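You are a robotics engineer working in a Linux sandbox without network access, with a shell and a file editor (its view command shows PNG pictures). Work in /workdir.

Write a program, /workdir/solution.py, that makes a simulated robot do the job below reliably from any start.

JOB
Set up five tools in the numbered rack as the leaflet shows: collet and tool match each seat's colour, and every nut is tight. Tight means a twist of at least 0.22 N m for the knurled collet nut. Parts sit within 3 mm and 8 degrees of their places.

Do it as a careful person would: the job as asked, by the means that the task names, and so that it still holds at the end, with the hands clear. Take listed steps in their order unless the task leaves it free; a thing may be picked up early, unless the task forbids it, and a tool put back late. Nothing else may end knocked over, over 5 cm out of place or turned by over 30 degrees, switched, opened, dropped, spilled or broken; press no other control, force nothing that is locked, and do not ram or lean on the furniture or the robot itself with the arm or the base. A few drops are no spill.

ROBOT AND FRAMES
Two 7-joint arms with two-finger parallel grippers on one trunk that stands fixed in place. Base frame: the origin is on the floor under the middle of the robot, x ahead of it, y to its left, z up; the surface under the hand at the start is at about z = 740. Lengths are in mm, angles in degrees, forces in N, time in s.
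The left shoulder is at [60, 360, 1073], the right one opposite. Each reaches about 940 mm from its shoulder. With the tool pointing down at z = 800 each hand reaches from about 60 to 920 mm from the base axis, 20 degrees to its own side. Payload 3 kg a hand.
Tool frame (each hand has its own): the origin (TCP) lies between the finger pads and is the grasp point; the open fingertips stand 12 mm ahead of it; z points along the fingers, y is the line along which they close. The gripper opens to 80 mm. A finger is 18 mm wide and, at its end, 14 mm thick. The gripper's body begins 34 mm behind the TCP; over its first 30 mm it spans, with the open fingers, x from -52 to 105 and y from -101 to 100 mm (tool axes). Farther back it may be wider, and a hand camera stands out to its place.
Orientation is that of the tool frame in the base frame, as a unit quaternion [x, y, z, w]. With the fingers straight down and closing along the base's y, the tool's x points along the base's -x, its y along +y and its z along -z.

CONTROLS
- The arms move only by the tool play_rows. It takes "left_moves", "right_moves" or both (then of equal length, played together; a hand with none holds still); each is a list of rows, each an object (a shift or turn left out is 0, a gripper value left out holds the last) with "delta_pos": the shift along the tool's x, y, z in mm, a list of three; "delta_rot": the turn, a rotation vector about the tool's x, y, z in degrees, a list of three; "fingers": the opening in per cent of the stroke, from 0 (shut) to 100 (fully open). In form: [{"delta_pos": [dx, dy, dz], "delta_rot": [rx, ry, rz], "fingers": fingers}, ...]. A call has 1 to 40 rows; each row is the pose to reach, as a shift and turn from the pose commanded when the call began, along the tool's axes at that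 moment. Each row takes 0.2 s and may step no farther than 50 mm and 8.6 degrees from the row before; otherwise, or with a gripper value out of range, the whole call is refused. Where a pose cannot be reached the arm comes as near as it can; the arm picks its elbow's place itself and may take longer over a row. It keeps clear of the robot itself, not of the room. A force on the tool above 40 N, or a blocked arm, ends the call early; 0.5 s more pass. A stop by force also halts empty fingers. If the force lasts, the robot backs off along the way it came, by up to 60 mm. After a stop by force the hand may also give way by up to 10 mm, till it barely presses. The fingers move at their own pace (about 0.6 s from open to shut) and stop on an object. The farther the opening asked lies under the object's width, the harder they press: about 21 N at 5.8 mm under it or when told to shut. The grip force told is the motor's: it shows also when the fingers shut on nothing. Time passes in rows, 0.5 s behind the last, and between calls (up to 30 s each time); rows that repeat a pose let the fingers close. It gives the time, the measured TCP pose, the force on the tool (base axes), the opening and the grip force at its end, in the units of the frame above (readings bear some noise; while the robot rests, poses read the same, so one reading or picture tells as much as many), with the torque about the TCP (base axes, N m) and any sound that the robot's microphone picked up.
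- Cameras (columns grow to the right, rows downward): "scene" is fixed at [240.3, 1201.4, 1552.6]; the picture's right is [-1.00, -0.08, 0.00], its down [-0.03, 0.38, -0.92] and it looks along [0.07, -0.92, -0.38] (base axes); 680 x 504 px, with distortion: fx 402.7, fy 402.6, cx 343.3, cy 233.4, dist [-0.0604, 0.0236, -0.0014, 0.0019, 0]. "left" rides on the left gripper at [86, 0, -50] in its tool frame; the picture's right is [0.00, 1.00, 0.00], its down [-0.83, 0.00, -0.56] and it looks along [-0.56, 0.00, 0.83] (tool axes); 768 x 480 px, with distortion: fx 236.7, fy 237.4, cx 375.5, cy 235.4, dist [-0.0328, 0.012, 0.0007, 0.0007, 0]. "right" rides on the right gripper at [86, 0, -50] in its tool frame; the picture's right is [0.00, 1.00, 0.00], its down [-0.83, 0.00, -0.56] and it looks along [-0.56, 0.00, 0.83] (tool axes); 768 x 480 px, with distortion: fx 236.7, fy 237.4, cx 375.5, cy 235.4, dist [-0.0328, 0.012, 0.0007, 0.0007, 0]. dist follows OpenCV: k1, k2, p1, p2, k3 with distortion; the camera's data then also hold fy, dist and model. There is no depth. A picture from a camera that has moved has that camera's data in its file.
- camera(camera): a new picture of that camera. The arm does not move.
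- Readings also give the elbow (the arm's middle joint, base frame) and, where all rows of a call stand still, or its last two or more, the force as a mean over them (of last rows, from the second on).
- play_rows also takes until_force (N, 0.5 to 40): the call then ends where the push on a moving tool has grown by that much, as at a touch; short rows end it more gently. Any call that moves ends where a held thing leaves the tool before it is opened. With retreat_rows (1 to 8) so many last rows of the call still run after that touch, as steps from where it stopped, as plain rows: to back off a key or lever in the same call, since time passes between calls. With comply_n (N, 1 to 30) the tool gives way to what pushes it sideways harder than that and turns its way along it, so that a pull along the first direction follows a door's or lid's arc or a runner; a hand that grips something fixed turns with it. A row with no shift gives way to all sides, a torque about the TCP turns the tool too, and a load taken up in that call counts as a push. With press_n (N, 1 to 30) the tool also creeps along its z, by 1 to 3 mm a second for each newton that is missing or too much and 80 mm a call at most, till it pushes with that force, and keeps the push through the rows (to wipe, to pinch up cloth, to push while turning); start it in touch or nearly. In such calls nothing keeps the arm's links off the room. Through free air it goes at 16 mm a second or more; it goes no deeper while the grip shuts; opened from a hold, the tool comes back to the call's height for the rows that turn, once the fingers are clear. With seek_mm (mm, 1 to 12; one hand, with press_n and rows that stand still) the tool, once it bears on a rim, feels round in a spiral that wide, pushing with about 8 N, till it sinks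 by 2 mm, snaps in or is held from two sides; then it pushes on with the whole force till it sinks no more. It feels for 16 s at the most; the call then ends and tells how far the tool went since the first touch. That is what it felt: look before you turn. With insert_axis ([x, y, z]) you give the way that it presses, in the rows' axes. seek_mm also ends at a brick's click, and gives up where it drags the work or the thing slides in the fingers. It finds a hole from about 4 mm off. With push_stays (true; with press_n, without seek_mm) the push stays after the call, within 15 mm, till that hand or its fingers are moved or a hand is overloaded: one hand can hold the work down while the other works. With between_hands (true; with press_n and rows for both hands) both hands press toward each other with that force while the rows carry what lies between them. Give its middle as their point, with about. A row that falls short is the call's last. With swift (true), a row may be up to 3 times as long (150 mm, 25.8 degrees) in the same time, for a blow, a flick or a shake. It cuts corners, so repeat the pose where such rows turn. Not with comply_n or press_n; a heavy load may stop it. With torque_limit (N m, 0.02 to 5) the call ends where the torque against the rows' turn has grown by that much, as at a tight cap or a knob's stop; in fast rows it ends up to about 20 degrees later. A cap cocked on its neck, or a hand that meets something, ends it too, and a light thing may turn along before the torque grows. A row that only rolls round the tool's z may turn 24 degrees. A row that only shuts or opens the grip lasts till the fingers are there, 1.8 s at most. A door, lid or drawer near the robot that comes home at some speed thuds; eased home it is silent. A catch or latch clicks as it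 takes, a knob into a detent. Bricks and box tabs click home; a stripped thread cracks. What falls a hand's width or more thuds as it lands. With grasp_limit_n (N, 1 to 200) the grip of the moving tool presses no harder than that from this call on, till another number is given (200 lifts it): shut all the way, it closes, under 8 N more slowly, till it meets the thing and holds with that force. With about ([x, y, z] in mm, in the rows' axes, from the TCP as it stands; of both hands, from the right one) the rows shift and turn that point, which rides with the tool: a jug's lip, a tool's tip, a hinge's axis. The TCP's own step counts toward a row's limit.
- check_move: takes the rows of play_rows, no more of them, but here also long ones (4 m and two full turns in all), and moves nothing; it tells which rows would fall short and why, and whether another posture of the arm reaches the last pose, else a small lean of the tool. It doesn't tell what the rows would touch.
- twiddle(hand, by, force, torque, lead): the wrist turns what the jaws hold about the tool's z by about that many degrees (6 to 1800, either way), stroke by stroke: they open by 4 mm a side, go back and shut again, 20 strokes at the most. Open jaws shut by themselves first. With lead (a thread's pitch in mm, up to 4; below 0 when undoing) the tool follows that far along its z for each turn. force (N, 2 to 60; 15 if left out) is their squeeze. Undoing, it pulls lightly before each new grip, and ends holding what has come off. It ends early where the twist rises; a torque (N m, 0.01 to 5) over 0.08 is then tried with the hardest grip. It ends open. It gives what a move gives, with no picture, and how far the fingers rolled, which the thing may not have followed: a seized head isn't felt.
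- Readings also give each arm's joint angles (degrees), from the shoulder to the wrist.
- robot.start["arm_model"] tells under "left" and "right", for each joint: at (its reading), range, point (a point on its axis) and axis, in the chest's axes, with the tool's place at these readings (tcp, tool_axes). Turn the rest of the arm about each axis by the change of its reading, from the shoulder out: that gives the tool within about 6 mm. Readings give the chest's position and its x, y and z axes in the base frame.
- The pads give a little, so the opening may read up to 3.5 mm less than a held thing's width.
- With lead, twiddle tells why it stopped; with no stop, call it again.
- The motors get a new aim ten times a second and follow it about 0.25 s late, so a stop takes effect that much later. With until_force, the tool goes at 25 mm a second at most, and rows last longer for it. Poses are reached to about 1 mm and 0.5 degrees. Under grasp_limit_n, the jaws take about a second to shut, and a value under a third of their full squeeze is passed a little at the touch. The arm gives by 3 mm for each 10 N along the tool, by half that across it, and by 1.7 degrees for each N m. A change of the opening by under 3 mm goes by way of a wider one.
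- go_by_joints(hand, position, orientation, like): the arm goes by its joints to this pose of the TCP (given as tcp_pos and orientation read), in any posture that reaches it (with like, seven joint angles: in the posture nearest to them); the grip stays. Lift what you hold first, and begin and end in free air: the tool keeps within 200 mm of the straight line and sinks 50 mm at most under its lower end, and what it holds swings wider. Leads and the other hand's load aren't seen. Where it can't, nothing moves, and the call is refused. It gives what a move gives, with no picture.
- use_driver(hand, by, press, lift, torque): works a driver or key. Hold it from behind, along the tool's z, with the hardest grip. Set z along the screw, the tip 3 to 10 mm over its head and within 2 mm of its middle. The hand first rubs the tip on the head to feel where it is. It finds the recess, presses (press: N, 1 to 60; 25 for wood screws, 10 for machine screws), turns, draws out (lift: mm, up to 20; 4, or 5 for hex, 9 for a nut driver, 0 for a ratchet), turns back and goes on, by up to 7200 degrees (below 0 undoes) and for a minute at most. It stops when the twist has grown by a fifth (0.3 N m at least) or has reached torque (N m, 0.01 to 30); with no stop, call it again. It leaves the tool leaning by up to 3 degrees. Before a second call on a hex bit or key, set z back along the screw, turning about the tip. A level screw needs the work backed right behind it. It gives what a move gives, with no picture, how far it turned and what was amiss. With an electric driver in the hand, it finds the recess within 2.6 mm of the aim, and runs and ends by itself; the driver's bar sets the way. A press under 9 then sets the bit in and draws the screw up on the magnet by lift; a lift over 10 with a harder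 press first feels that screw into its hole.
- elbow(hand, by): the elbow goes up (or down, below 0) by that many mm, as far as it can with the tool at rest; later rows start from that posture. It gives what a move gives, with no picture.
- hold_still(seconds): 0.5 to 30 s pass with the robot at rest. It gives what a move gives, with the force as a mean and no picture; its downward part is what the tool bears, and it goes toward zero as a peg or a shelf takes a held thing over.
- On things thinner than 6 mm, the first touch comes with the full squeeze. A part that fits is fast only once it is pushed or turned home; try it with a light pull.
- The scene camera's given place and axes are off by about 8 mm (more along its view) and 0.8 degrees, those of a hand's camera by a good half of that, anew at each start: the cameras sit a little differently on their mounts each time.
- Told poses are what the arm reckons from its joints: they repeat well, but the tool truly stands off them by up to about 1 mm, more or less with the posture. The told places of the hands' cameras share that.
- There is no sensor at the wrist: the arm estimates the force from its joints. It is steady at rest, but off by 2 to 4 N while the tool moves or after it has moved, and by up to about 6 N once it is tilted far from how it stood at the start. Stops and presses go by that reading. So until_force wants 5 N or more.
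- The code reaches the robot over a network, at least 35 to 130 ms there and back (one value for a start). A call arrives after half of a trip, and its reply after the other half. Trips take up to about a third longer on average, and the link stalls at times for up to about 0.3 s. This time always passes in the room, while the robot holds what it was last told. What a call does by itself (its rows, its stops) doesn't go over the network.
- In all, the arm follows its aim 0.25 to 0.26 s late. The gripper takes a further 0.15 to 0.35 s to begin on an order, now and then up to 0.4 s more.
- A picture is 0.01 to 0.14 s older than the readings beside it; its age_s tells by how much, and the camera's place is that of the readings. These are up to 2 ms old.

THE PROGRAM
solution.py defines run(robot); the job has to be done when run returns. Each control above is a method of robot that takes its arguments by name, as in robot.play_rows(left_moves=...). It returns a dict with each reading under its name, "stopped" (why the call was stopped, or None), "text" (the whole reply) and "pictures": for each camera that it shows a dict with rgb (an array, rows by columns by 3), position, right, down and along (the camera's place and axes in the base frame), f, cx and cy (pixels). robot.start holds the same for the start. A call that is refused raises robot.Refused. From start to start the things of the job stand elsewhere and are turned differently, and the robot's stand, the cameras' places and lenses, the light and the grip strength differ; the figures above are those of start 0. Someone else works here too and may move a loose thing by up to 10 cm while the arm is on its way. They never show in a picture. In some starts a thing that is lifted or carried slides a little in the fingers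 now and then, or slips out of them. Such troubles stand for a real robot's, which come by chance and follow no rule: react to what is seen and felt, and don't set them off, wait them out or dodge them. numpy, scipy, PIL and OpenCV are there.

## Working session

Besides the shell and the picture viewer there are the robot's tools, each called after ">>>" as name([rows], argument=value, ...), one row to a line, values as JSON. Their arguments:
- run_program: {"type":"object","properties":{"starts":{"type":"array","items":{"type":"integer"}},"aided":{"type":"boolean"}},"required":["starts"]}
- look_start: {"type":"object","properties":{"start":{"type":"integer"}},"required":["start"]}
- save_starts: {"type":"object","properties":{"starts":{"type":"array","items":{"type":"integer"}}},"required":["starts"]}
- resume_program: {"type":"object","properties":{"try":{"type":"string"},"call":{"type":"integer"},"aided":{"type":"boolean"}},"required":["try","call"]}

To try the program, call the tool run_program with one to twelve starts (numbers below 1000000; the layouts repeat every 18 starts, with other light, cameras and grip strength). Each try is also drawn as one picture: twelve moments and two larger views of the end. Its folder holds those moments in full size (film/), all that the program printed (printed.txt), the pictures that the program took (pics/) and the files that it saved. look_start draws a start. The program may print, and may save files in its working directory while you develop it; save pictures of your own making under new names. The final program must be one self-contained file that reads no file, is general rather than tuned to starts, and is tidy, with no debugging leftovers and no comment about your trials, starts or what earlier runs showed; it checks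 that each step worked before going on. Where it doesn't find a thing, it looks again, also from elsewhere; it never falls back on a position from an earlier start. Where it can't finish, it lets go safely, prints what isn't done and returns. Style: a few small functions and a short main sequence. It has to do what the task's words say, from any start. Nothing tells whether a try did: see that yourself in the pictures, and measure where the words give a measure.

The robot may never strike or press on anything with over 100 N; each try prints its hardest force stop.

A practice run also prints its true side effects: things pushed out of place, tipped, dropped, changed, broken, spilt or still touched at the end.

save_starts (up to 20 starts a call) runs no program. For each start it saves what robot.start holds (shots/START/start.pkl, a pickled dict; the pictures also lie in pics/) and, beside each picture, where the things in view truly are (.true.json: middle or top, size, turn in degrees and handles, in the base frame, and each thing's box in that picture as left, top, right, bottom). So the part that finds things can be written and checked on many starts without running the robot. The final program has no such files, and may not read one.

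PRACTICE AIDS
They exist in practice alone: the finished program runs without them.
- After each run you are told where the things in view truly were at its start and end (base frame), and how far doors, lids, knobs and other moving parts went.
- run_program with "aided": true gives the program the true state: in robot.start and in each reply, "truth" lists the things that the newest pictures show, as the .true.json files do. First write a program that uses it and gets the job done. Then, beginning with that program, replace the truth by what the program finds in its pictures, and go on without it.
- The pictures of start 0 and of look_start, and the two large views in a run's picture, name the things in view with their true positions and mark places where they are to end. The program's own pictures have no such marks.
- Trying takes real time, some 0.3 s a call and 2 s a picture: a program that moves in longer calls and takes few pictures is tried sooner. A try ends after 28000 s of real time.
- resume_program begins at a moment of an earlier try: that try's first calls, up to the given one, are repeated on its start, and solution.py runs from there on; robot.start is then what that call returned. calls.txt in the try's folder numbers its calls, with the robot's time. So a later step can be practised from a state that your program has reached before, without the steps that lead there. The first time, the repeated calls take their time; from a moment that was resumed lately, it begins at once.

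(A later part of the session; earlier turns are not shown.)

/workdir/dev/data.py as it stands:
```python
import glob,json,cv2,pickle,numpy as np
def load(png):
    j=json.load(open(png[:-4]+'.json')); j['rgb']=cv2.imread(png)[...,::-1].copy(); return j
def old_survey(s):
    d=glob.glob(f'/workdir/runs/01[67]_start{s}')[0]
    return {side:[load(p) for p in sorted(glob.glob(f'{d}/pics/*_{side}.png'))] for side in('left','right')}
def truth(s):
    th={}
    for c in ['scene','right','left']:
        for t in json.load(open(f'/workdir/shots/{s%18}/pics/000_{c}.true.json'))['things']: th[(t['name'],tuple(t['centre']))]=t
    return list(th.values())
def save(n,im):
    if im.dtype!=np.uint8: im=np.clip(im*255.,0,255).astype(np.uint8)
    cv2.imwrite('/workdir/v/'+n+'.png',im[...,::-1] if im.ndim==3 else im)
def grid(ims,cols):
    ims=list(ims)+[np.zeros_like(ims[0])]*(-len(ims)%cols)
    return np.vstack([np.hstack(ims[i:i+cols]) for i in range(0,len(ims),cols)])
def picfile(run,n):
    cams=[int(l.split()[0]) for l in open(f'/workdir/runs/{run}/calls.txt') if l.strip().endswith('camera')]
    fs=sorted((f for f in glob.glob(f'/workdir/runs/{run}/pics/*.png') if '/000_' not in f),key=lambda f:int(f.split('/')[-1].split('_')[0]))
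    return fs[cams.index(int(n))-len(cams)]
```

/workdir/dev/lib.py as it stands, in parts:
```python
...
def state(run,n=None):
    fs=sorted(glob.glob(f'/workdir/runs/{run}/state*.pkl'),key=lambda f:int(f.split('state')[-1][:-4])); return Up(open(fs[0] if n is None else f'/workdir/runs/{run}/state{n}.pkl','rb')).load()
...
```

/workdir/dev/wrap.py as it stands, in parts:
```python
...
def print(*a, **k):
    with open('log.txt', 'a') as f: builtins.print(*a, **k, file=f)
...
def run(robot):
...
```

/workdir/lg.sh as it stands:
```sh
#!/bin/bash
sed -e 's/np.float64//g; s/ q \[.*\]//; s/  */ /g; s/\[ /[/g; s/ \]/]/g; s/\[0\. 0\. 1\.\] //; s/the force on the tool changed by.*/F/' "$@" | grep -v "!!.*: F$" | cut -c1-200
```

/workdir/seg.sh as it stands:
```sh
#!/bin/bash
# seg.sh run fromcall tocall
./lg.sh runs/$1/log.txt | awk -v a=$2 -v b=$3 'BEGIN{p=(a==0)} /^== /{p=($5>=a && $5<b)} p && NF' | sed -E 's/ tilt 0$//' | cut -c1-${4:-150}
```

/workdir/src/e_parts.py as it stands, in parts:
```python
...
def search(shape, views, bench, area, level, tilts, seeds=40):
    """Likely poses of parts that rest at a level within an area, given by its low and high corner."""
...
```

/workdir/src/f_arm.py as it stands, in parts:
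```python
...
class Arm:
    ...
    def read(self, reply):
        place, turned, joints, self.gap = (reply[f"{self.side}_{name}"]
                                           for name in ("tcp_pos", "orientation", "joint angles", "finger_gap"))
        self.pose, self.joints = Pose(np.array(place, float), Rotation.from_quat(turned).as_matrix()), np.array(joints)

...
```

>>> run_program(starts=[56,57,58,59,61,62,63,65], aided=true)

```text
start 56: the program did not end by itself; ended at 120 s after 62 calls; force stops 0; side effects: tl holder3 is still touched; picture: runs/027_start56/film.png
truly, at the start (base frame, mm): tool holder middle [678.0, 148.0, 760.0], turned -19.0 degrees; red collet middle [412.0, -98.0, 756.0], turned 43.0 degrees; red banded ball mill middle [655.0, -351.0, 781.0], turned -90.0 degrees; tool holder middle [440.0, 22.0, 762.0], turned 84.0 degrees; yellow collet middle [443.0, -313.0, 756.0], turned 36.0 degrees; yellow banded spot drill middle [607.0, -351.0, 781.0], turned -90.0 degrees; tool holder middle [624.0, 383.0, 762.0], turned 43.0 degrees; green collet middle [703.0, -171.0, 756.0], turned -106.0 degrees; green banded chamfer mill middle [703.0, -351.0, 781.0], turned -90.0 degrees; tool holder middle [537.0, 171.0, 762.0], turned 179.0 degrees; blue collet middle [744.0, -124.0, 756.0], turned 47.0 degrees; blue banded twist drill middle [751.0, -351.0, 781.0], turned -90.0 degrees; tool holder middle [864.0, 345.0, 762.0], turned 105.0 degrees; white collet middle [695.0, -501.0, 756.0], turned 127.0 degrees; white banded end mill middle [559.0, -351.0, 781.0], turned -90.0 degrees; knurled collet nut middle [889.0, -407.0, 752.0], turned 48.0 degrees
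truly, at the end (base frame, mm): tool holder middle [678.0, 148.0, 760.0], turned -19.0 degrees; tool holder middle [440.0, 22.0, 762.0], turned 84.0 degrees; tool holder middle [624.0, 383.0, 762.0], turned 43.0 degrees; tool holder middle [537.0, 171.0, 762.0], turned 153.0 degrees; blue collet middle [744.0, -124.0, 756.0], turned 47.0 degrees; tool holder middle [864.0, 345.0, 762.0], turned 105.0 degrees; knurled collet nut middle [889.0, -407.0, 752.0], turned 48.0 degrees; knurled collet nut middle [393.0, -435.0, 752.0], turned -170.0 degrees; pillar middle [555.0, 416.0, 772.0], turned -90.0 degrees; pillar middle [555.0, 464.0, 772.0], turned -90.0 degrees; knurled nut middle [635.0, 445.0, 748.0], turned 90.0 degrees; wire guide middle [555.0, 530.0, 761.0], turned -90.0 degrees; knurled nut middle [635.0, 515.0, 748.0], turned 90.0 degrees; wire guide middle [555.0, 590.0, 761.0], turned -90.0 degrees; cover plate middle [720.0, 530.0, 756.0], turned -90.0 degrees; knurled nut middle [635.0, 585.0, 748.0], turned 90.0 degrees

start 57: the program ran to its end; ended at 5456 s after 2829 calls; force stops 11, the hardest at 40 N; side effects: none; picture: runs/027_start57/film.png
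truly, at the start (base frame, mm): tool holder middle [718.0, 85.0, 760.0], turned 161.0 degrees; red collet middle [469.0, -255.0, 756.0], turned 62.0 degrees; red banded ball mill middle [655.0, -351.0, 781.0], turned -90.0 degrees; tool holder middle [404.0, 50.0, 762.0], turned -18.0 degrees; yellow collet middle [664.0, -56.0, 756.0], turned -121.0 degrees; yellow banded spot drill middle [607.0, -351.0, 781.0], turned -90.0 degrees; tool holder middle [465.0, 164.0, 762.0], turned 84.0 degrees; green collet middle [586.0, -424.0, 756.0], turned -14.0 degrees; green banded chamfer mill middle [703.0, -351.0, 781.0], turned -90.0 degrees; tool holder middle [818.0, 245.0, 762.0], turned 51.0 degrees; blue collet middle [680.0, -131.0, 756.0], turned -28.0 degrees; blue banded twist drill middle [751.0, -351.0, 781.0], turned -90.0 degrees; tool holder middle [795.0, 381.0, 762.0], turned 154.0 degrees; white collet middle [472.0, -38.0, 756.0], turned -85.0 degrees; white banded end mill middle [559.0, -351.0, 781.0], turned -90.0 degrees; knurled collet nut middle [490.0, -431.0, 752.0], turned -46.0 degrees
truly, at the end (base frame, mm): tool holder middle [580.0, -124.0, 807.0], turned 90.0 degrees; red collet middle [579.0, 61.0, 821.0], turned -65.0 degrees; tool holder middle [580.0, -198.0, 807.0], turned -92.0 degrees; yellow collet middle [580.0, 24.0, 862.0], turned -121.0 degrees; yellow banded spot drill middle [630.0, -203.0, 746.0], turned -94.0 degrees; tool holder middle [580.0, -50.0, 807.0], turned 88.0 degrees; green collet middle [595.0, -270.0, 750.0], turned -82.0 degrees; green banded chamfer mill middle [703.0, -351.0, 781.0], turned -90.0 degrees; tool holder middle [580.0, 25.0, 807.0], turned 90.0 degrees; blue collet middle [580.0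, -124.0, 862.0], turned -76.0 degrees; blue banded twist drill middle [580.0, -124.0, 883.0], turned -94.0 degrees; tool holder middle [580.0, 98.0, 807.0], turned 92.0 degrees; white banded end mill middle [580.0, -198.0, 883.0], turned -178.0 degrees; knurled collet nut middle [507.0, -504.0, 752.0], turned -65.0 degrees; knurled collet nut middle [716.0, -213.0, 752.0], turned 45.0 degrees; knurled collet nut middle [580.0, -198.0, 870.0], turned 75.0 degrees

start 58: the program ran to its end; ended at 4715 s after 2813 calls; force stops 3, the hardest at 40 N; side effects: none; picture: runs/027_start58/film.png
truly, at the start (base frame, mm): tool holder middle [782.0, 487.0, 760.0], turned 37.0 degrees; red collet middle [364.0, -312.0, 756.0], turned -102.0 degrees; red banded ball mill middle [655.0, -251.0, 781.0], turned -90.0 degrees; tool holder middle [718.0, 202.0, 762.0], turned 155.0 degrees; yellow collet middle [665.0, -73.0, 756.0], turned -164.0 degrees; yellow banded spot drill middle [607.0, -251.0, 781.0], turned -90.0 degrees; tool holder middle [640.0, 464.0, 762.0], turned -174.0 degrees; green collet middle [645.0, -365.0, 756.0], turned 142.0 degrees; green banded chamfer mill middle [703.0, -251.0, 781.0], turned -90.0 degrees; tool holder middle [688.0, 90.0, 762.0], turned 15.0 degrees; blue collet middle [758.0, -332.0, 756.0], turned 19.0 degrees; blue banded twist drill middle [751.0, -251.0, 781.0], turned -90.0 degrees; tool holder middle [395.0, 276.0, 762.0], turned -159.0 degrees; white collet middle [479.0, 17.0, 756.0], turned 94.0 degrees; white banded end mill middle [559.0, -251.0, 781.0], turned -90.0 degrees; knurled collet nut middle [864.0, -206.0, 752.0], turned -165.0 degrees
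truly, at the end (base frame, mm): tool holder middle [580.0, 50.0, 807.0], turned -92.0 degrees; red collet middle [580.0, 198.0, 862.0], turned -53.0 degrees; red banded ball mill middle [580.0, 197.0, 883.0], turned -90.0 degrees; tool holder middle [580.0, 124.0, 807.0], turned -92.0 degrees; tool holder middle [580.0, 198.0, 807.0], turned -92.0 degrees; green banded chamfer mill middle [580.0, 49.0, 883.0], turned 52.0 degrees; tool holder middle [580.0, -24.0, 807.0], turned -90.0 degrees; blue banded twist drill middle [581.0, -24.0, 883.0], turned -89.0 degrees; tool holder middle [580.0, -98.0, 807.0], turned -92.0 degrees; white banded end mill middle [579.0, -98.0, 883.0], turned -119.0 degrees; knurled collet nut middle [580.0, 50.0, 870.0], turned -96.0 degrees; knurled collet nut middle [580.0, -98.0, 870.0], turned 75.0 degrees; knurled collet nut middle [582.0, -23.0, 898.0], turned 163.0 degrees; knurled collet nut middle [580.0, 124.0, 870.0], turned -145.0 degrees; knurled collet nut middle [580.0, -24.0, 874.0], turned 139.0 degrees; pillar middle [555.0, 516.0, 772.0], turned -90.0 degrees

start 59: the program ran to its end; ended at 6887 s after 4701 calls; force stops 1, the hardest at 40 N; side effects: none; picture: runs/027_start59/film.png
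truly, at the start (base frame, mm): tool holder middle [433.0, 207.0, 760.0], turned -93.0 degrees; red collet middle [812.0, -227.0, 756.0], turned 29.0 degrees; red banded ball mill middle [705.0, -351.0, 781.0], turned -90.0 degrees; tool holder middle [658.0, 383.0, 762.0], turned 28.0 degrees; yellow collet middle [513.0, -450.0, 756.0], turned -95.0 degrees; yellow banded spot drill middle [657.0, -351.0, 781.0], turned -90.0 degrees; tool holder middle [769.0, 116.0, 762.0], turned -129.0 degrees; green collet middle [719.0, -13.0, 756.0], turned -14.0 degrees; green banded chamfer mill middle [753.0, -351.0, 781.0], turned -90.0 degrees; tool holder middle [789.0, -88.0, 762.0], turned -158.0 degrees; blue collet middle [774.0, -180.0, 756.0], turned -10.0 degrees; blue banded twist drill middle [801.0, -351.0, 781.0], turned -90.0 degrees; tool holder middle [858.0, 266.0, 762.0], turned -69.0 degrees; white collet middle [727.0, -165.0, 756.0], turned -43.0 degrees; white banded end mill middle [609.0, -351.0, 781.0], turned -90.0 degrees; knurled collet nut middle [635.0, -429.0, 752.0], turned -116.0 degrees
truly, at the end (base frame, mm): tool holder middle [630.0, -198.0, 807.0], turned -89.0 degrees; red collet middle [542.0, 150.0, 749.0], turned -79.0 degrees; red banded ball mill middle [630.0, 97.0, 781.0], turned -82.0 degrees; tool holder middle [630.0, -50.0, 807.0], turned 88.0 degrees; yellow collet middle [631.0, 24.0, 862.0], turned -59.0 degrees; yellow banded spot drill middle [680.0, -244.0, 743.0], turned -87.0 degrees; tool holder middle [630.0, 23.0, 807.0], turned -90.0 degrees; green banded chamfer mill middle [630.0, -51.0, 883.0], turned -91.0 degrees; tool holder middle [630.0, -124.0, 807.0], turned -90.0 degrees; blue collet middle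 [630.0, -124.0, 862.0], turned 0.0 degrees; blue banded twist drill middle [630.0, -124.0, 883.0], turned -102.0 degrees; tool holder middle [548.0, -36.0, 760.0], turned -152.0 degrees; white banded end mill middle [630.0, -198.0, 883.0], turned -91.0 degrees; knurled collet nut middle [630.0, -198.0, 874.0], turned -111.0 degrees; knurled collet nut middle [846.0, -46.0, 752.0], turned 138.0 degrees; knurled collet nut middle [426.0, 96.0, 756.0], turned -21.0 degrees

start 61: the program ran to its end; ended at 4735 s after 2638 calls; force stops 0; side effects: none; picture: runs/027_start61/film.png
truly, at the start (base frame, mm): tool holder middle [810.0, 465.0, 760.0], turned 115.0 degrees; red collet middle [667.0, 56.0, 756.0], turned -82.0 degrees; red banded ball mill middle [655.0, -201.0, 781.0], turned -90.0 degrees; tool holder middle [381.0, 361.0, 762.0], turned -107.0 degrees; yellow collet middle [894.0, -313.0, 756.0], turned -155.0 degrees; yellow banded spot drill middle [607.0, -201.0, 781.0], turned -90.0 degrees; tool holder middle [480.0, 477.0, 762.0], turned -175.0 degrees; green collet middle [653.0, 124.0, 756.0], turned -164.0 degrees; green banded chamfer mill middle [703.0, -201.0, 781.0], turned -90.0 degrees; tool holder middle [448.0, 170.0, 762.0], turned -126.0 degrees; blue collet middle [712.0, -394.0, 756.0], turned -91.0 degrees; blue banded twist drill middle [751.0, -201.0, 781.0], turned -90.0 degrees; tool holder middle [731.0, 191.0, 762.0], turned -100.0 degrees; white collet middle [746.0, -298.0, 756.0], turned 26.0 degrees; white banded end mill middle [559.0, -201.0, 781.0], turned -90.0 degrees; knurled collet nut middle [731.0, -50.0, 752.0], turned 90.0 degrees
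truly, at the end (base frame, mm): tool holder middle [580.0, 100.0, 807.0], turned 88.0 degrees; red collet middle [602.0, 56.0, 821.0], turned -160.0 degrees; red banded ball mill middle [655.0, -201.0, 781.0], turned -90.0 degrees; tool holder middle [580.0, 26.0, 807.0], turned -92.0 degrees; yellow collet middle [580.0, 174.0, 862.0], turned -155.0 degrees; yellow banded spot drill middle [580.0, 174.0, 883.0], turned -90.0 degrees; tool holder middle [580.0, 174.0, 807.0], turned -92.0 degrees; green collet middle [580.0, 100.0, 862.0], turned -158.0 degrees; green banded chamfer mill middle [579.0, 100.0, 883.0], turned 136.0 degrees; tool holder middle [580.0, -48.0, 807.0], turned -90.0 degrees; blue banded twist drill middle [579.0, 26.0, 883.0], turned -92.0 degrees; tool holder middle [580.0, 248.0, 807.0], turned -90.0 degrees; white banded end mill middle [580.0, -48.0, 883.0], turned -89.0 degrees; knurled collet nut middle [580.0, 26.0, 870.0], turned 70.0 degrees; knurled collet nut middle [580.0, -48.0, 874.0], turned 83.0 degrees; knurled collet nut middle [429.0, -62.0, 752.0], turned -176.0 degrees

start 62: the program ran to its end; ended at 4571 s after 2588 calls; force stops 15, the hardest at 56 N; side effects: none; picture: runs/027_start62/film.png
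truly, at the start (base frame, mm): tool holder middle [681.0, 339.0, 761.0], turned 100.0 degrees; red collet middle [459.0, 182.0, 756.0], turned 97.0 degrees; red banded ball mill middle [655.0, -151.0, 781.0], turned -90.0 degrees; tool holder middle [462.0, 252.0, 760.0], turned 3.0 degrees; yellow collet middle [635.0, -205.0, 756.0], turned -16.0 degrees; yellow banded spot drill middle [607.0, -151.0, 781.0], turned -90.0 degrees; tool holder middle [855.0, 461.0, 762.0], turned -107.0 degrees; green collet middle [696.0, 229.0, 756.0], turned -93.0 degrees; green banded chamfer mill middle [703.0, -151.0, 781.0], turned -90.0 degrees; tool holder middle [455.0, 376.0, 762.0], turned -1.0 degrees; blue collet middle [382.0, -19.0, 756.0], turned 62.0 degrees; blue banded twist drill middle [751.0, -151.0, 781.0], turned -90.0 degrees; tool holder middle [556.0, 557.0, 762.0], turned 10.0 degrees; white collet middle [485.0, 19.0, 756.0], turned -15.0 degrees; white banded end mill middle [559.0, -151.0, 781.0], turned -90.0 degrees; knurled collet nut middle [730.0, -26.0, 752.0], turned -44.0 degrees
truly, at the end (base frame, mm): tool holder middle [580.0, 224.0, 807.0], turned -89.0 degrees; red collet middle [559.0, 235.0, 753.0], turned 93.0 degrees; red banded ball mill middle [655.0, -151.0, 781.0], turned -90.0 degrees; tool holder middle [580.0, 2.0, 807.0], turned 88.0 degrees; yellow collet middle [581.0, 224.0, 862.0], turned -17.0 degrees; yellow banded spot drill middle [580.0, 224.0, 883.0], turned -87.0 degrees; tool holder middle [581.0, 75.0, 814.0], turned -81.0 degrees; green banded chamfer mill middle [580.0, 150.0, 883.0], turned 10.0 degrees; tool holder middle [580.0, 150.0, 807.0], turned -92.0 degrees; blue collet middle [598.0, 77.0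, 867.0], turned 70.0 degrees; blue banded twist drill middle [606.0, 78.0, 887.0], turned -94.0 degrees; tool holder middle [580.0, 298.0, 807.0], turned -90.0 degrees; white banded end mill middle [580.0, 2.0, 883.0], turned -94.0 degrees; knurled collet nut middle [580.0, 150.0, 870.0], turned -64.0 degrees; knurled collet nut middle [682.0, 61.0, 752.0], turned 24.0 degrees; knurled collet nut middle [867.0, -147.0, 752.0], turned 19.0 degrees

start 63: the program ran to its end; ended at 1793 s after 1010 calls; force stops 28, the hardest at 66 N; side effects: none; picture: runs/027_start63/film.png
truly, at the start (base frame, mm): tool holder middle [793.0, 496.0, 762.0], turned 63.0 degrees; red collet middle [706.0, -139.0, 756.0], turned -117.0 degrees; red banded ball mill middle [655.0, -251.0, 781.0], turned -90.0 degrees; tool holder middle [463.0, 428.0, 762.0], turned 156.0 degrees; yellow collet middle [483.0, -34.0, 756.0], turned -75.0 degrees; yellow banded spot drill middle [607.0, -251.0, 781.0], turned -90.0 degrees; tool holder middle [670.0, 100.0, 762.0], turned -62.0 degrees; green collet middle [784.0, -253.0, 756.0], turned 94.0 degrees; green banded chamfer mill middle [703.0, -251.0, 781.0], turned -90.0 degrees; tool holder middle [361.0, 261.0, 762.0], turned -77.0 degrees; blue banded twist drill middle [751.0, -251.0, 781.0], turned -90.0 degrees; tool holder middle [699.0, 214.0, 762.0], turned 9.0 degrees; white collet middle [725.0, -25.0, 756.0], turned -64.0 degrees; white banded end mill middle [559.0, -251.0, 781.0], turned -90.0 degrees; knurled collet nut middle [725.0, -455.0, 752.0], turned -97.0 degrees; knurled collet nut middle [563.0, -454.0, 752.0], turned -91.0 degrees
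truly, at the end (base frame, mm): tool holder middle [580.0, 124.0, 807.0], turned 88.0 degrees; red collet middle [580.0, 198.0, 862.0], turned -107.0 degrees; red banded ball mill middle [637.0, -140.0, 744.0], turned 128.0 degrees; tool holder middle [580.0, -24.0, 807.0], turned -92.0 degrees; yellow collet middle [580.0, 124.0, 862.0], turned -77.0 degrees; yellow banded spot drill middle [580.0, 123.0, 883.0], turned -73.0 degrees; tool holder middle [580.0, 198.0, 807.0], turned -89.0 degrees; green banded chamfer mill middle [581.0, 50.0, 883.0], turned -90.0 degrees; tool holder middle [580.0, -98.0, 807.0], turned -90.0 degrees; blue banded twist drill middle [580.0, -24.0, 883.0], turned -86.0 degrees; tool holder middle [580.0, 50.0, 807.0], turned 88.0 degrees; white collet middle [580.0, -98.0, 862.0], turned -60.0 degrees; white banded end mill middle [580.0, -97.0, 883.0], turned -90.0 degrees; knurled collet nut middle [580.0, -24.0, 870.0], turned -119.0 degrees; knurled collet nut middle [580.0, 50.0, 870.0], turned -111.0 degrees; knurled collet nut middle [580.0, 124.0, 870.0], turned 17.0 degrees

start 65: the program ran to its end; ended at 2543 s after 1410 calls; force stops 4, the hardest at 46 N; side effects: none; picture: runs/027_start65/film.png
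truly, at the start (base frame, mm): tool holder middle [405.0, 74.0, 762.0], turned 81.0 degrees; red collet middle [756.0, -150.0, 756.0], turned -106.0 degrees; red banded ball mill middle [655.0, -301.0, 781.0], turned -90.0 degrees; tool holder middle [412.0, 151.0, 760.0], turned 164.0 degrees; yellow collet middle [722.0, -449.0, 756.0], turned 33.0 degrees; yellow banded spot drill middle [607.0, -301.0, 781.0], turned -90.0 degrees; tool holder middle [393.0, 294.0, 762.0], turned 108.0 degrees; green collet middle [821.0, -278.0, 756.0], turned 103.0 degrees; green banded chamfer mill middle [703.0, -301.0, 781.0], turned -90.0 degrees; tool holder middle [666.0, -11.0, 762.0], turned 168.0 degrees; blue collet middle [490.0, 33.0, 756.0], turned -32.0 degrees; blue banded twist drill middle [751.0, -301.0, 781.0], turned -90.0 degrees; tool holder middle [624.0, 217.0, 802.0], turned -20.0 degrees; white collet middle [538.0, -213.0, 756.0], turned -129.0 degrees; white banded end mill middle [559.0, -301.0, 781.0], turned -90.0 degrees; knurled collet nut middle [447.0, -77.0, 752.0], turned -174.0 degrees
truly, at the end (base frame, mm): tool holder middle [580.0, 1.0, 807.0], turned 88.0 degrees; red collet middle [580.0, 148.0, 862.0], turned -105.0 degrees; tool holder middle [580.0, -74.0, 807.0], turned -92.0 degrees; yellow collet middle [580.0, 75.0, 862.0], turned -32.0 degrees; yellow banded spot drill middle [580.0, 75.0, 883.0], turned -92.0 degrees; tool holder middle [580.0, 75.0, 807.0], turned 88.0 degrees; green collet middle [580.0, 1.0, 862.0], turned 94.0 degrees; green banded chamfer mill middle [580.0, 1.0, 883.0], turned -92.0 degrees; tool holder middle [580.0, 148.0, 807.0], turned 89.0 degrees; blue collet middle [580.0, -74.0, 862.0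], turned -32.0 degrees; blue banded twist drill middle [580.0, -73.0, 883.0], turned -91.0 degrees; tool holder middle [580.0, -147.0, 807.0], turned 90.0 degrees; white collet middle [581.0, -147.0, 862.0], turned -120.0 degrees; white banded end mill middle [581.0, -147.0, 883.0], turned -73.0 degrees; knurled collet nut middle [580.0, -74.0, 870.0], turned 164.0 degrees; knurled collet nut middle [580.0, 1.0, 870.0], turned -159.0 degrees
```

```bash
cd /workdir && tail -12 runs/027_start56/log.txt | cut -c1-200; tail -5 runs/027_start56/printed.txt | cut -c1-300; cat > ep.py <<'EOF'
#!/usr/bin/env python
# one line per step that had trouble
import sys,re,itertools
for d in sys.argv[1:]:
    t=open(d+'/log.txt').read(); print('##',d,*re.findall(r'end t.*|All five.*',t))
    segs=re.split(r'\n== ',t)[1:]
    for key,g in itertools.groupby(segs,lambda s:' '.join(s.split()[:2])):
        g=list(g); s='\n'.join(g); ev=[]
        for m in re.finditer(r'seat: (.*)|(leant)|(Not done)|(Error)',s):
            e=m[1] or m[0].upper()
            for k,v in {'slipped':'slip','no hand':'nohand','where it was':'gone','get hold':'miss','met something':'met','go in':'notin','in its place':'absent','too high':'high','tight':'loose','be put there':'cantput','picked up':'nopick','reach':'reach','stopped in':'STOP','not on its':'nonut','not in its seat':'noholder','keys':'keys','look':'nolook'}.items():
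                if k in e: e=v; break
            ev.append(e)
        if ev: print(f'{key[4:]} {g[0].split()[3]}:',' '.join(k+(f'*{n}' if (n:=len(list(x)))>1 else '') for k,x in itertools.groupby(ev)))
EOF
chmod +x ep.py; ./ep.py runs/027_*
```

```text
   holder [538.26 171.14 763.38] [-1.    0.05 -0.02] 0.62 
   nut [ 523.97 -549.36  752.  ] [0. 0. 1.] 0.72 
   holder [677.34 150.52 761.09] [ 0.92 -0.33  0.21] 0.62 
   blue tool [ 752.11 -347.85  781.5 ] [0. 0. 1.] 0.69 
   nut [ 889.37 -404.65  752.  ] [0. 0. 1.] 0.66 
   green tool [ 704.04 -347.69  781.5 ] [0. 0. 1.] 0.63 
   red tool [ 655.83 -347.97  781.5 ] [0. 0. 1.] 0.62 
   yellow tool [ 607.52 -348.04  781.5 ] [0. 0. 1.] 0.60 
   white tool [ 559.6 -348.2  781.5] [0. 0. 1.] 0.54

== fit_holder white call 54 t 92 real 134
[56] [58] inspect holder [536.   172.36 763.  ] [-1.    0.03  0.  ] 0.61 moved [-2.26  1.22 -0.38] | err [-1.   1.4  1. ] tilt 90
## runs/027_start56
## runs/027_start57 All five tools are set up and their nuts are tight. end t 5456 real 5603 cpu 758
holder green 128: miss slip
holder red 259: slip*4
collet white 392: slip*2
collet blue 500: slip*3
collet green 603: slip nohand*4 miss nohand miss nohand*4 NOT DONE
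collet red 988: slip nohand*11 NOT DONE
tool blue 1228: slip gone*7 nohand gone*3 NOT DONE
tool yellow 1760: slip nohand*5 gone slip gone nohand gone miss NOT DONE
nut white 2075: slip loose*11 NOT DONE
## runs/027_start58 All five tools are set up and their nuts are tight. end t 4715 real 4706 cpu 425
collet blue 256: slip
collet green 320: slip
tool white 434: slip met miss nohand*2 gone nohand*2
tool green 727: slip cantput miss
tool yellow 813: slip*2
nut white 899: slip loose
nut blue 987: slip notin*2 slip notin*2 slip notin*5 NOT DONE
nut red 2627: nohand*12 NOT DONE
## runs/027_start59 All five tools are set up and their nuts are tight. end t 6887 real 7147 cpu 449
holder blue 85: slip
holder yellow 197: slip
collet blue 329: slip
collet yellow 388: slip
collet red 427: slip
tool yellow 555: slip miss nohand*2 slip gone nohand gone nohand*2 gone nohand NOT DONE
tool red 874: absent miss*2 met miss met*2 miss*2 met miss*2 NOT DONE
nut white 1159: slip notin*7 slip notin*3 NOT DONE
nut blue 2831: slip notin*11 NOT DONE
## runs/027_start61 All five tools are set up and their nuts are tight. end t 4735 real 4692 cpu 364
holder green 113: reach
collet white 241: slip
collet green 302: slip
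collet red 364: slip*2 nohand*10 NOT DONE
tool green 755: slip
nut white 816: slip notin slip notin*8 slip NOT DONE
## runs/027_start62 All five tools are set up and their nuts are tight. end t 4571 real 4341 cpu 655
collet white 268: slip
collet yellow 348: slip
collet red 389: slip nopick gone nopick miss nopick gone*3 nohand miss gone NOT DONE
tool white 1713: slip
tool blue 1753: slip gone*4 nohand gone STOP gone miss gone miss NOT DONE
tool green 2200: slip miss slip*2
tool yellow 2350: slip nohand gone
nut green 2502: slip
nut yellow 2570: STOP*12 NOT DONE
## runs/027_start63 All five tools are set up and their nuts are tight. end t 1793 real 1977 cpu 234
collet white 249: slip the right arm finds no way
collet green 337: slip
tool white 580: slip
tool yellow 660: slip nohand
tool red 737: slip miss STOP*10 NOT DONE
nut white 778: STOP*12 NOT DONE
nut blue 790: STOP*6
nut green 844: slip
nut yellow 941: slip
## runs/027_start65 All five tools are set up and their nuts are tight. end t 2543 real 2681 cpu 410
holder yellow 141: gone
collet green 272: slip
collet yellow 336: slip
collet red 375: slip the right arm finds no way slip
tool white 485: slip nohand*2 gone*2 STOP*4 gone nohand*2 NOT DONE
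tool red 790: slip nohand*4 gone nohand gone*2 nohand gone*2 NOT DONE
nut yellow 1336: slip
```

```bash
cd /workdir && tail -4 runs/027_start56/calls.txt; ls -la --time-style=full-iso runs/027_start56 | head -12; cat runs/027_start56/printed.txt | head -5; cat > drp.py <<'EOF'
#!/usr/bin/env python
# where did each lost part end up, and what was seen
import sys,re
for d in sys.argv[2:]:
    t=open(d+'/log.txt').read()
    for m in re.finditer(r'(?:DROP [a-z ]+(\[.*\])\n(?:.*!!.*\n)*)?\w+ seat: the ([a-z ]+) (?:slipped out|is not in its place)',t):
        if sys.argv[1] not in m[2]: continue
        r=t[m.end():]; c=re.search(r'call (\d+)',r); k=re.search(r'parts((?:.*\n)*?)   TRUTH (.*)',r)
        if not k: continue
        seen=re.findall(r'(\[.*\] \[.*\] [\d.]+)',k[1]); f=lambda s:re.sub(r'(\d\d)\.\d*',r'\1',re.sub(r' +',' ',s))
        tr=[x for x in eval(k[2]) if x[1] or len(eval(k[2]))==1]
        if 'nut' in m[2]: seen=[s for s in seen if '[0. 0. 1.]' not in s]
        print(d[-2:],c[1],m[2][:9],f(m[1] or 'real'),'->',str(tr).replace(',',''),'seen',*map(f,seen))
EOF
chmod +x drp.py; ./drp.py nut runs/027_*
```

```text
59 115.5 s play_rows
60 116.9 s play_rows
61 118.7 s play_rows
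62 119.9 s play_rows
total 6120
drwxr-xr-x  4 agent agent    4096 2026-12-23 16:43:42.844419863 +0000 .
drwxr-xr-x 65 agent agent    4096 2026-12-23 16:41:28.268414187 +0000 ..
-rw-r--r--  1 agent agent    1151 1970-01-01 00:00:00.000000000 +0000 calls.txt
drwxr-xr-x  2 agent agent    4096 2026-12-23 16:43:42.360419843 +0000 film
-rw-r--r--  1 agent agent 1236790 1970-01-01 00:00:00.000000000 +0000 film.png
-rw-r--r--  1 agent agent    2439 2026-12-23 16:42:58.412417989 +0000 log.txt
drwxr-xr-x  2 agent agent    4096 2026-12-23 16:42:58.310885010 +0000 pics
-rw-r--r--  1 agent agent       0 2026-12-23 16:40:26.990399547 +0000 printed.txt
-rw-r--r--  1 agent agent   76761 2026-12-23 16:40:26.697579488 +0000 solution.py
-rw-r--r--  1 agent agent 4927177 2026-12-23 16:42:41.374362806 +0000 state54.pkl
57 2088 nut [ 580 -202 972] -> [([507 -504 752] 180 -65.0)] seen [557 -40 758] [-0.98 0.07 -0.2 ] 0.62
58 912 nut [713 -98 871 ] -> [] seen
58 1001 nut [580 -23 956] -> [([864 -206 752] 0 -165.0)] seen [ 605 -104 757] [ 1. 0.02 -0. ] 0.62
58 1348 nut [431 -0.6 812] -> [([864 -206 752] 0 -165.0)] seen [ 605 -104 757] [ 1. 0.02 -0. ] 0.62
58 1698 nut [579 -24 956] -> [([864 -206 752] 0 -165.0)] seen [ 585 -144 760] [ 0.14 -0.93 0.34] 0.61 [557 156 757] [-0.99 0.01 -0.12] 0.61
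59 1172 nut [ 629 -199 962] -> [] seen [601 -26 760] [-0.85 0.41 0.33] 0.60
59 2339 nut real -> [] seen [258 -84 757] [-0.03 1. 0.01] 0.60
59 2843 nut [ 628 -126 962] -> [([626 -120 909] 52 -179.0)] seen [287 58 757] [0.11 0.99 0.03] 0.59 [ 606 -193 758] [-0.99 0.03 -0.15] 0.59
61 828 nut [579 -48 962] -> [] seen [557 134 758 ] [-0.98 -0.03 -0.19] 0.62 [569 132 831] [ 0.25 -0.85 -0.47] 0.53
61 1070 nut [435 13 821] -> [] seen [259 -73 759] [ 0.17 0.8 -0.58] 0.58 [578 274 775 ] [ 0. 1. -0.01] 0.57
62 2514 nut [582 142 969] -> [] seen [548 243 757] [-1. 0.01 -0.06] 0.62
63 856 nut [ 642 -161 897] -> [] seen [813 -78 759] [-0.91 -0. -0.42] 0.56
63 953 nut [591 99 978] -> [] seen [ 642 -209 771] [0.06 0.08 1. ] 0.73 [609 271 757] [ 0.99 -0.11 0.06] 0.63
65 1348 nut [706 -95 903] -> [] seen
```

```bash
cd /workdir && ./drp.py tool runs/027_*; ./drp.py collet runs/027_* | sed 's/seen.* 0\./ 0./'
```

```text
57 1242 blue tool [ 580 -125 947] -> [([580 -124 883] 0 -94.0)] seen
57 1772 yellow to [616 -98 939] -> [([630 -203 746] 95 -94.0)] seen [ 632 -203 746] [ 0.87 -0.48 -0.11] 0.72
57 1964 yellow to [589 118 854] -> [([630 -203 746] 95 -94.0)] seen [749 276 818] [-0.36 -0.93 0.08] 0.68
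58 446 white too [ 579 -102 963] -> [([586 -179 765] 90 -4.0)] seen [ 579 -186 766] [ 0.9 -0.43 -0.11] 0.63
58 739 green too [ 675 -132 894] -> [([685 -158 758] 69 -58.0)] seen [ 684 -158 758] [-0.03 -0.94 0.33] 0.78
58 825 yellow to [ 606 62 1009] -> [([693 5 743] 90 143.0)] seen [693 6.69 743] [ 0.59 0.81 -0. ] 0.71
58 846 yellow to real -> [([437 7 743] 90 -134.0)] seen [438 6.23 743] [ 0.72 -0.69 -0.02] 0.73
59 567 yellow to [ 671 -226 941] -> [([706 -247 743] 90 -90.0)] seen [ 707 -247 743] [ 1. -0.01 0.01] 0.72
59 655 yellow to real -> [([680 -244 743] 90 -87.0)] seen [ 781 -392 781 ] [0. 0. 1.] 0.63
59 895 red tool real -> [([630 97 781] 0 -82.0)] seen [590 100 747] [ 0.01 0.99 -0.11] 0.45
61 767 green too [611 51 966] -> [([707 37 746] 90 -78.0)] seen [708 37 746] [ 0.98 0.21 -0. ] 0.75
62 1724 white too [ 559 -151 849] -> [([559 -151 781] 0 -90.0)] seen [ 558 -151 781 ] [0. 0. 1.] 0.57
62 1765 blue tool [579 74 953 ] -> [([580 75 883] 0 -101.0)] seen
62 2213 green too [595 126 963] -> [([671 125 746] 90 -121.0)] seen [668 125 746] [-0.87 0.5 0. ] 0.78
62 2301 green too real -> [([347 67 746] 90 141.0)] seen [347 68 746] [0.63 0.78 0. ] 0.81
62 2321 green too [389 78 823] -> [([358 67 746] 90 138.0)] seen [359 67 746] [ 0.67 0.74 -0. ] 0.81
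62 2361 yellow to [ 607 -151 862] -> [([605 -152 782] 4 -88.0)] seen [ 604 -152 781 ] [0. 0. 1.] 0.49
63 591 white too [ 560 -251 858] -> [([559 -251 781] 0 -90.0)] seen [ 558 -250 781 ] [0. 0. 1.] 0.58
63 671 yellow to [ 606 -251 863] -> [([607 -251 781] 0 -76.0)] seen [ 450 -380 750] [ 0.55 -0.81 0.2 ] 0.52
63 749 red tool [ 673 -156 883] -> [([634 -132 744] 90 -38.0)] seen [ 634 -130 744] [ 0.63 0.78 -0.01] 0.79
65 500 white too [ 580 -147 946 ] -> [([581 -147 883] 0 -87.0)] seen [ 541 -149 748] [ 0.03 -1. -0.09] 0.48
65 802 red tool [584 141 962] -> [([622 167 748] 84 -24.0)] seen [573 166 822 ] [0.88 0.44 0.18] 0.44
57 404 white col [ 580 -199 917 ] -> [([465 -152 749] 85 -108.0)]  0.70
57 449 white col real -> [([486 -144 749] 85 -23.0)]  0.75
57 511 blue coll [ 680 -130 832] -> [([655 -142 749] 85 -61.0)]  0.81
57 555 blue coll [495 -16 861] -> [([505 -18 749] 85 -65.0)]  0.76
57 575 blue coll real -> [([492 -26 756] 0 -82.0)]  0.80
57 615 green col [ 615 -229 931] -> [([595 -270 750] 84 -82.0)]  0.76
57 1000 red colle [577 98 915] -> [([579 61 821] 85 -65.0)]  0.82
58 268 blue coll [ 757 -330 831] -> [([730 -328 749] 85 74.0)]  0.71
58 332 green col [580 50 916] -> [([545 102 821] 84 -113.0)]  0.76
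59 340 blue coll [ 773 -180 832] -> [([774 -179 756] 0 -11.0)]  0.85
59 399 yellow co [ 512 -450 832] -> [([511 -481 749] 85 -126.0)]  0.78
59 439 red colle [690 28 913] -> [([709 -39 749] 85 -30.0)]  0.82
61 254 white col [ 677 -159 875] -> [([697 -260 749] 85 -156.0)]  0.74
61 314 green col [652 123 819] -> [([654 124 756] 0 -164.0)]  0.83
61 375 red colle [667 55 832] -> [([648 72 749] 85 -134.0)]  0.81
61 396 red colle [586 50 920] -> [([602 56 821] 85 -160.0)]  0.78
62 280 white col [550 7.4 910] -> [([507 15 756] 0 -16.0)]  0.73
62 360 yellow co [ 634 -205 831] -> [([636 -205 756] 0 -17.0)]  0.82
62 401 red colle [567 276 930] -> [([559 235 753] 85 93.0)]  0.52
63 260 white col [724 -25 832] -> [([725 -25 756] 0 -64.0)]  0.82
63 349 green col [ 783 -252 833] -> [([785 -260 749] 85 52.0)]  0.78
65 284 green col [ 794 -219 849] -> [([801 -256 749] 85 65.0)]  0.74
65 347 yellow co [ 721 -448 832 ] -> [([703 -469 749] 85 20.0)]  0.80
65 387 red colle [687 3.1 868] -> [([700 -35 749] 85 -136.0)]  0.70
65 456 red colle [415 22 811] -> [([425 13 749] 85 -134.0)]  0.81
```

```bash
cd /workdir && cat /sys/fs/cgroup/memory.max /sys/fs/cgroup/memory.events /sys/fs/cgroup/memory.peak 2>/dev/null; free -m; dmesg 2>/dev/null | tail -5; ./seg.sh 027_start59 197 320 170 | grep -v inspect
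```

```text
               total        used        free      shared  buff/cache   available
Mem:            3984         343        3688          13         152        3641
Swap:              0           0           0
== fit_holder yellow call 197 t 371 real 356
take holder left width 18+11 gap 17.8 lean -0 skew -1.00 cost 4.6 off [0.1 -0.07 -0.7] z [0. 0. -1.]
 !! [210] play_rows {'stopped': 'stopped in row 7 (left hand): the held thing left the tool; the commanded pose is now the '}
yellow seat: the holder slipped out of the fingers
== fit_holder yellow call 211 t 398 real 374
[213] [215] [217] [219] parts 
 holder [762.72 109.56 762.96] [-0.68 -0.73 0.01] 0.78 
 holder [856. 267.24 763.54] [0.37 -0.93 -0.02] 0.74
 TRUTH [([764, 109, 762], 90, -133.0), ([858, 266, 762], 90, -69.0)]
take holder left width 18+11 gap 17.8 lean -0 skew -1.00 cost 4.5 off [-0.09 0.12 -0.66] z [-0.13 0.12 -0.98]
take holder left width 24+11 gap 24.8 lean -60 skew 0.00 cost 3.8 off [-0.41 0.76 -0.37] z [-0.35 0.36 -0.87]
[246] hold holder 0.81 lean -60.0 -61.1 [-1.86 0. 3.35] gap 24.8 | err [0.5 0.1 -0.8] tilt 60
[248] hold holder 0.67 lean -61.1 -60.3 [-1. 0. 3.23] gap 24.8 | err [-1.3 -0.8 -0.7] tilt 2
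insert holder nudge [0. 0. 0.] off [-0.54 -0.91 0.51]
[254] slot [0. -0.5 0.] 119.5 0.5596061
turned gap 25.0 met False off [0.68 0.2 -7.3]
proud False [-0.22 0.1 0.7]
== fit_holder red call 264 t 489 real 446
take holder left width 18+11 gap 17.8 lean -0 skew -1.00 cost 4.8 off [-0.36 0.2 0.03] z [0.16 0.06 -0.98]
take holder left width 24+11 gap 24.8 lean -60 skew 0.00 cost 4.5 off [-0.43 0.29 0.28] z [-0.5 -0.01 -0.87]
[290] hold holder 0.67 lean -60.0 -43.8 [-0.87 0. 0.87] gap 24.8 | err [0.1 0.5 -1.4] tilt 44
[292] hold holder 0.60 lean -43.8 -44.2 [-1.1 0. 1.11] gap 24.8 | err [1.3 -0.4 -0.9] tilt 1
insert holder nudge [0. 0. 0.] off [-0.11 0.49 0.37]
[298] slot [-1. -0.75 0.] 52.0 0.6486088
turned gap 24.6 met False off [0.87 1.3 -6.8]
proud False [-0.03 0.4 -0.6]
== fit_collet white call 308 t 564 real 507
take white collet right width 18+11 gap 17.9 lean 0 skew 0.00 cost 0.2 off [-0.26 0.33 0.] z [0. 0. -1.]
[321] hold white collet 0 gap 17.9 | err [0.4 0.1 -0.2] tilt 1
insert white collet nudge [0. 0. 0.] off [-0.03 0.25 1.]
[326] there white collet 0.75 | err [-0.3 0.1 0.]
proud False [-0.19 -0.7 -0.6]
```

```bash
cd /workdir && ./seg.sh 027_start59 567 900 150 | grep -v -E "parts $|TRUTH|^== " | sed -E 's/^(\[[0-9]+\] )+(\[[0-9]+\])/\2/' | head -50
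```

```text
 yellow tool [707.67 -247.39 743.27] [1. -0.01 0.01] 0.72
[579] inspect yellow tool [708.16 -247.69 743.18] [1. -0. -0.01] 0.80 moved [0.49 -0.3 -0.09] | err [2.2 -0.7 0.2] tilt 90
take yellow tool right width 5+61 gap 0.0 lean -60 skew 0.97 cost 7.3 off [0.52 0.48 -1.44] z [-0.13 0.48 -0.87]
yellow seat: the fingers did not get hold of the yellow tool
 yellow tool [681.42 -244.01 743.22] [1. 0.05 0.01] 0.66
yellow seat: no hand can get at the yellow tool
 yellow tool [681.08 -243.76 743.02] [1. 0.04 0.] 0.68
yellow seat: no hand can get at the yellow tool
 yellow tool [796.06 -450.86 781.5] 0.49
[640] fixture ((0.8067057356238365), Fixture(top=array([705., -325., 758
fixture ((0.76086500659585), Fixture(top=array([694. , 260.5, 812.]), yaw=(-2.220446049250313e-16)))
fixture ((1.9534230154240504), Fixture(top=array([878. , -50.5, 740.]), yaw=(1.7999999999999998)))
 yellow tool [626.25 115.81 815.5] [0.93 0.36 0.01] 0.53
[645] inspect yellow tool [626.28 116.48 816.47] [0.94 0.33 0.04] 0.55 moved [0.02 0.68 0.98] | far
 !! [650] play_rows {'stopped': 'stopped in row 1 (left hand): the force on the tool passed its limit at 40 N (the readings'}
take yellow tool left width 5+75 gap 43.5 lean -60 skew -1.00 cost 6.2 off [-0.4 2.22 -1.05] z [0.17 -0.47 -0.87]
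 !! [654] play_rows {'stopped': 'stopped in row 17 (left hand): the held thing left the tool; the commanded pose is now the', 'heard': 'thud'}
yellow seat: the yellow tool slipped out of the fingers
 yellow tool [781.41 -392.79 781.5] 0.63
[668] inspect yellow tool [781.41 -386.7 781.5] 0.14 moved [0. 6.08 0.] | far
yellow seat: the yellow tool is not where it was seen
 yellow tool [681.47 -243.9 743.39] [1. 0.03 0.01] 0.73
[706] fixture ((0.8374180570244789), Fixture(top=array([705., -325., 758
fixture ((0.7432861104607582), Fixture(top=array([694. , 259.5, 812.]), yaw=(-2.220446049250313e-16)))
fixture ((1.9289717585779727), Fixture(top=array([878.5, -49. , 740.]), yaw=(1.6999999999999997)))
 yellow tool [626.15 42.1 815.74] [0.93 0.38 0.02] 0.53
yellow seat: no hand can get at the yellow tool
 yellow tool [714.09 -392.19 781.5] 0.63
[718] inspect yellow tool [712.64 -386.11 781.5] 0.14 moved [-1.44 6.08 0.] | far
yellow seat: the yellow tool is not where it was seen
 yellow tool [681.39 -243.99 743.51] [1. 0.03 0.01] 0.73
[756] fixture ((0.8122021574527025), Fixture(top=array([705., -325., 758
fixture ((0.720805823802948), Fixture(top=array([694. , 259.5, 812.]), yaw=(-2.220446049250313e-16)))
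fixture ((1.9262611657613888), Fixture(top=array([878., -50., 740.]), yaw=(1.6999999999999997)))
 yellow tool [625.38 76.69 815.59] [1. -0.09 0.02] 0.53
yellow seat: no hand can get at the yellow tool
 yellow tool [633.76 -29.46 815.84] [-0.98 -0.21 0.02] 0.55
[794] fixture ((0.8038020357489586), Fixture(top=array([705., -325., 758
fixture ((0.7975707501173019), Fixture(top=array([694. , 259.5, 812.]), yaw=(-2.220446049250313e-16)))
fixture ((1.884534218814224), Fixture(top=array([878.5, -49. , 740.]), yaw=(1.7999999999999998)))
 yellow tool [303.5 367.07 747.4] [0.4 0.91 0.12] 0.53
yellow seat: no hand can get at the yellow tool
[803] parts
[832] fixture ((0.7928054761141539), Fixture(top=array([705., -325., 758
fixture ((0.7811291739344597), Fixture(top=array([694. , 259.5, 812.]), yaw=(-2.220446049250313e-16)))
fixture ((1.931211578892544), Fixture(top=array([878., -50., 740.]), yaw=(1.6999999999999997)))
 yellow tool [625.77 116.68 815.06] [0.95 0.31 0.] 0.55
[836] inspect yellow tool [625.93 117.28 815.02] [0.93 0.36 0.] 0.37 moved [0.16 0.59 -0.04] 
yellow seat: the yellow tool is not where it was seen
 yellow tool [625.15 -30.34 816.64] [0.93 0.37 0.04] 0.52
```

```bash
cd /workdir && cat > dev/t3.py <<'EOF'
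exec(open('/workdir/dev/lib.py').read())
for d in sorted(glob.glob('/workdir/runs/02[4-9]_*')):
    t=open(d+'/log.txt').read(); run=d.split('/')[-1]
    for m in re.finditer(r'seat: the ([a-z ]+) slipped out',t):
        pre=t[:m.start()]; k=pre.rfind('\ntake '); seg=pre[k:]
        if 'DROP' in seg: continue
        c=re.search(r'call (\d+)',t[m.end():])
        if not c: continue
        try: B=state(run,int(c[1]))[2]
        except Exception as e: continue
        ins=re.findall(r'inspect [a-z ]+(\[.*?\]) (\[.*?\])',pre)[-1]; p=np.fromstring(ins[0][1:-1],sep=' '); ax=np.fromstring(ins[1][1:-1],sep=' ')
        print(run[-2:],c[1],m[1],re.search(r'width.*?(?= cost)',seg)[0],'from',p.round(),'up' if ax[2]>.9 else 'lying','at',None if B.last_seen is None else B.last_seen.round())
EOF
python dev/t3.py; ./seg.sh 027_start63 749 800 190 | grep -v -E "parts $|TRUTH|^== |seat: stopped" | sed -E 's/^(\[[0-9]+\] )+(\[[0-9]+\])/\2/' | head -14
```

```text
42 232 holder width 24.5 gap 24.5 lean -40 from [439.  64. 763.] lying at [630. -84. 897.]
46 102 holder width 24.5 gap 24.9 lean -60 from [382. 198. 763.] lying at [425. 210. 854.]
46 157 holder width 24.5 gap 24.9 lean -50 from [414. 338. 763.] lying at [350. 262. 833.]
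46 179 holder width 24.5 gap 24.9 lean -30 from [369. 306. 761.] lying at [497. 170. 871.]
46 299 holder width 18 gap 18.0 lean -90 from [669. 120. 761.] lying at [670. 120. 819.]
46 393 blue collet width 18.4 gap 18.0 lean 0 from [397.   8. 756.] up at [560. -54. 912.]
54 99 holder width 24.5 gap 24.8 lean -50 from [473. 225. 763.] lying at [604.  91. 907.]
54 293 blue collet width 18.4 gap 17.7 lean 0 from [532.  77. 756.] up at [605.  76. 896.]
67 145 holder width 18 gap 17.8 lean -0 from [867. 417. 763.] lying at [819. 375. 862.]
67 257 holder width 18 gap 17.8 lean 180 from [746. 516. 763.] lying at [617. 246. 905.]
57 160 holder width 24+11 gap 24.9 lean -50 skew 0.00 from [379. 148. 763.] lying at [528.  13. 895.]
57 272 holder width 18+11 gap 17.9 lean -0 skew -1.00 from [796. 379. 763.] lying at [378.  50. 813.]
57 292 holder width 24+11 gap 24.9 lean -30 skew 0.00 from [357.  35. 761.] lying at [375.  19. 808.]
57 314 holder width 18+11 gap 17.9 lean 180 skew 1.00 from [346.  36. 761.] lying at [421. 191. 787.]
57 336 holder width 24+11 gap 24.9 lean -10 skew 0.00 from [422. 170. 760.] lying at [510. 116. 888.]
57 449 white collet width 18+11 gap 17.9 lean -65 skew 0.00 from [430.  -3. 749.] lying at [ 552. -128.  930.]
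57 575 blue collet width 17+16 gap 17.9 lean 68 skew -0.26 from [505. -17. 751.] lying at [506. -17. 806.]
58 846 yellow tool width 5+75 gap 73.9 lean 130 skew 1.00 from [694.   7. 743.] lying at [431.  -1. 755.]
59 112 holder width 24+11 gap 24.8 lean -40 skew 0.00 from [429.  -0. 763.] lying at [430.  22. 839.]
59 211 holder width 18+11 gap 17.8 lean -0 skew -1.00 from [770. 116. 764.] lying at [706.  68. 860.]
59 655 yellow tool width 5+75 gap 43.5 lean -60 skew -1.00 from [626. 116. 816.] lying at [575.  80. 869.]
59 2339 nut width 33+11 gap 32.2 lean 0 skew 0.00 from [430.  -0. 752.] up at [429.   1. 810.]
62 2301 green tool width 12+11 gap 10.9 lean -60 skew 0.00 from [349.  66. 747.] lying at [348.  66. 804.]
 red tool [634.1 -130.9 744.22] [0.63 0.78 -0.01] 0.79
[761] inspect red tool [634.47 -130.67 744.29] [0.62 0.78 -0.01] 0.76 moved [0.37 0.23 0.07] | err [0.5 1.3 0.3] tilt 90
take red tool right width 7+26 gap 0.0 lean -50 skew 0.71 cost 7.9 off [3.02 -0.45 -8.59] z [-0.64 -0.07 -0.77]
red seat: the fingers did not get hold of the red tool
 !! [769] play_rows {'stopped': 'stopped in row 4 (right hand): the force on the tool passed its limit at 55 N (the reading'}
 !! [770] play_rows {'stopped': 'stopped in row 4 (right hand): the force on the tool passed its limit at 59 N (the reading'}
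 !! [771] play_rows {'stopped': 'stopped in row 4 (right hand): the force on the tool passed its limit at 60 N (the reading'}
 !! [772] play_rows {'stopped': 'stopped in row 4 (right hand): the force on the tool passed its limit at 45 N (the reading'}
 !! [773] play_rows {'stopped': 'stopped in row 4 (right hand): the force on the tool passed its limit at 44 N (the reading'}
 !! [774] play_rows {'stopped': 'stopped in row 4 (right hand): the force on the tool passed its limit at 45 N (the reading'}
 !! [775] play_rows {'stopped': 'stopped in row 4 (right hand): the force on the tool passed its limit at 49 N (the reading'}
 !! [776] play_rows {'stopped': 'stopped in row 4 (right hand): the force on the tool passed its limit at 60 N (the reading'}
 !! [777] play_rows {'stopped': 'stopped in row 4 (right hand): the force on the tool passed its limit at 48 N (the reading'}
 !! [778] play_rows {'stopped': 'stopped in row 4 (right hand): the force on the tool passed its limit at 59 N (the reading'}
```

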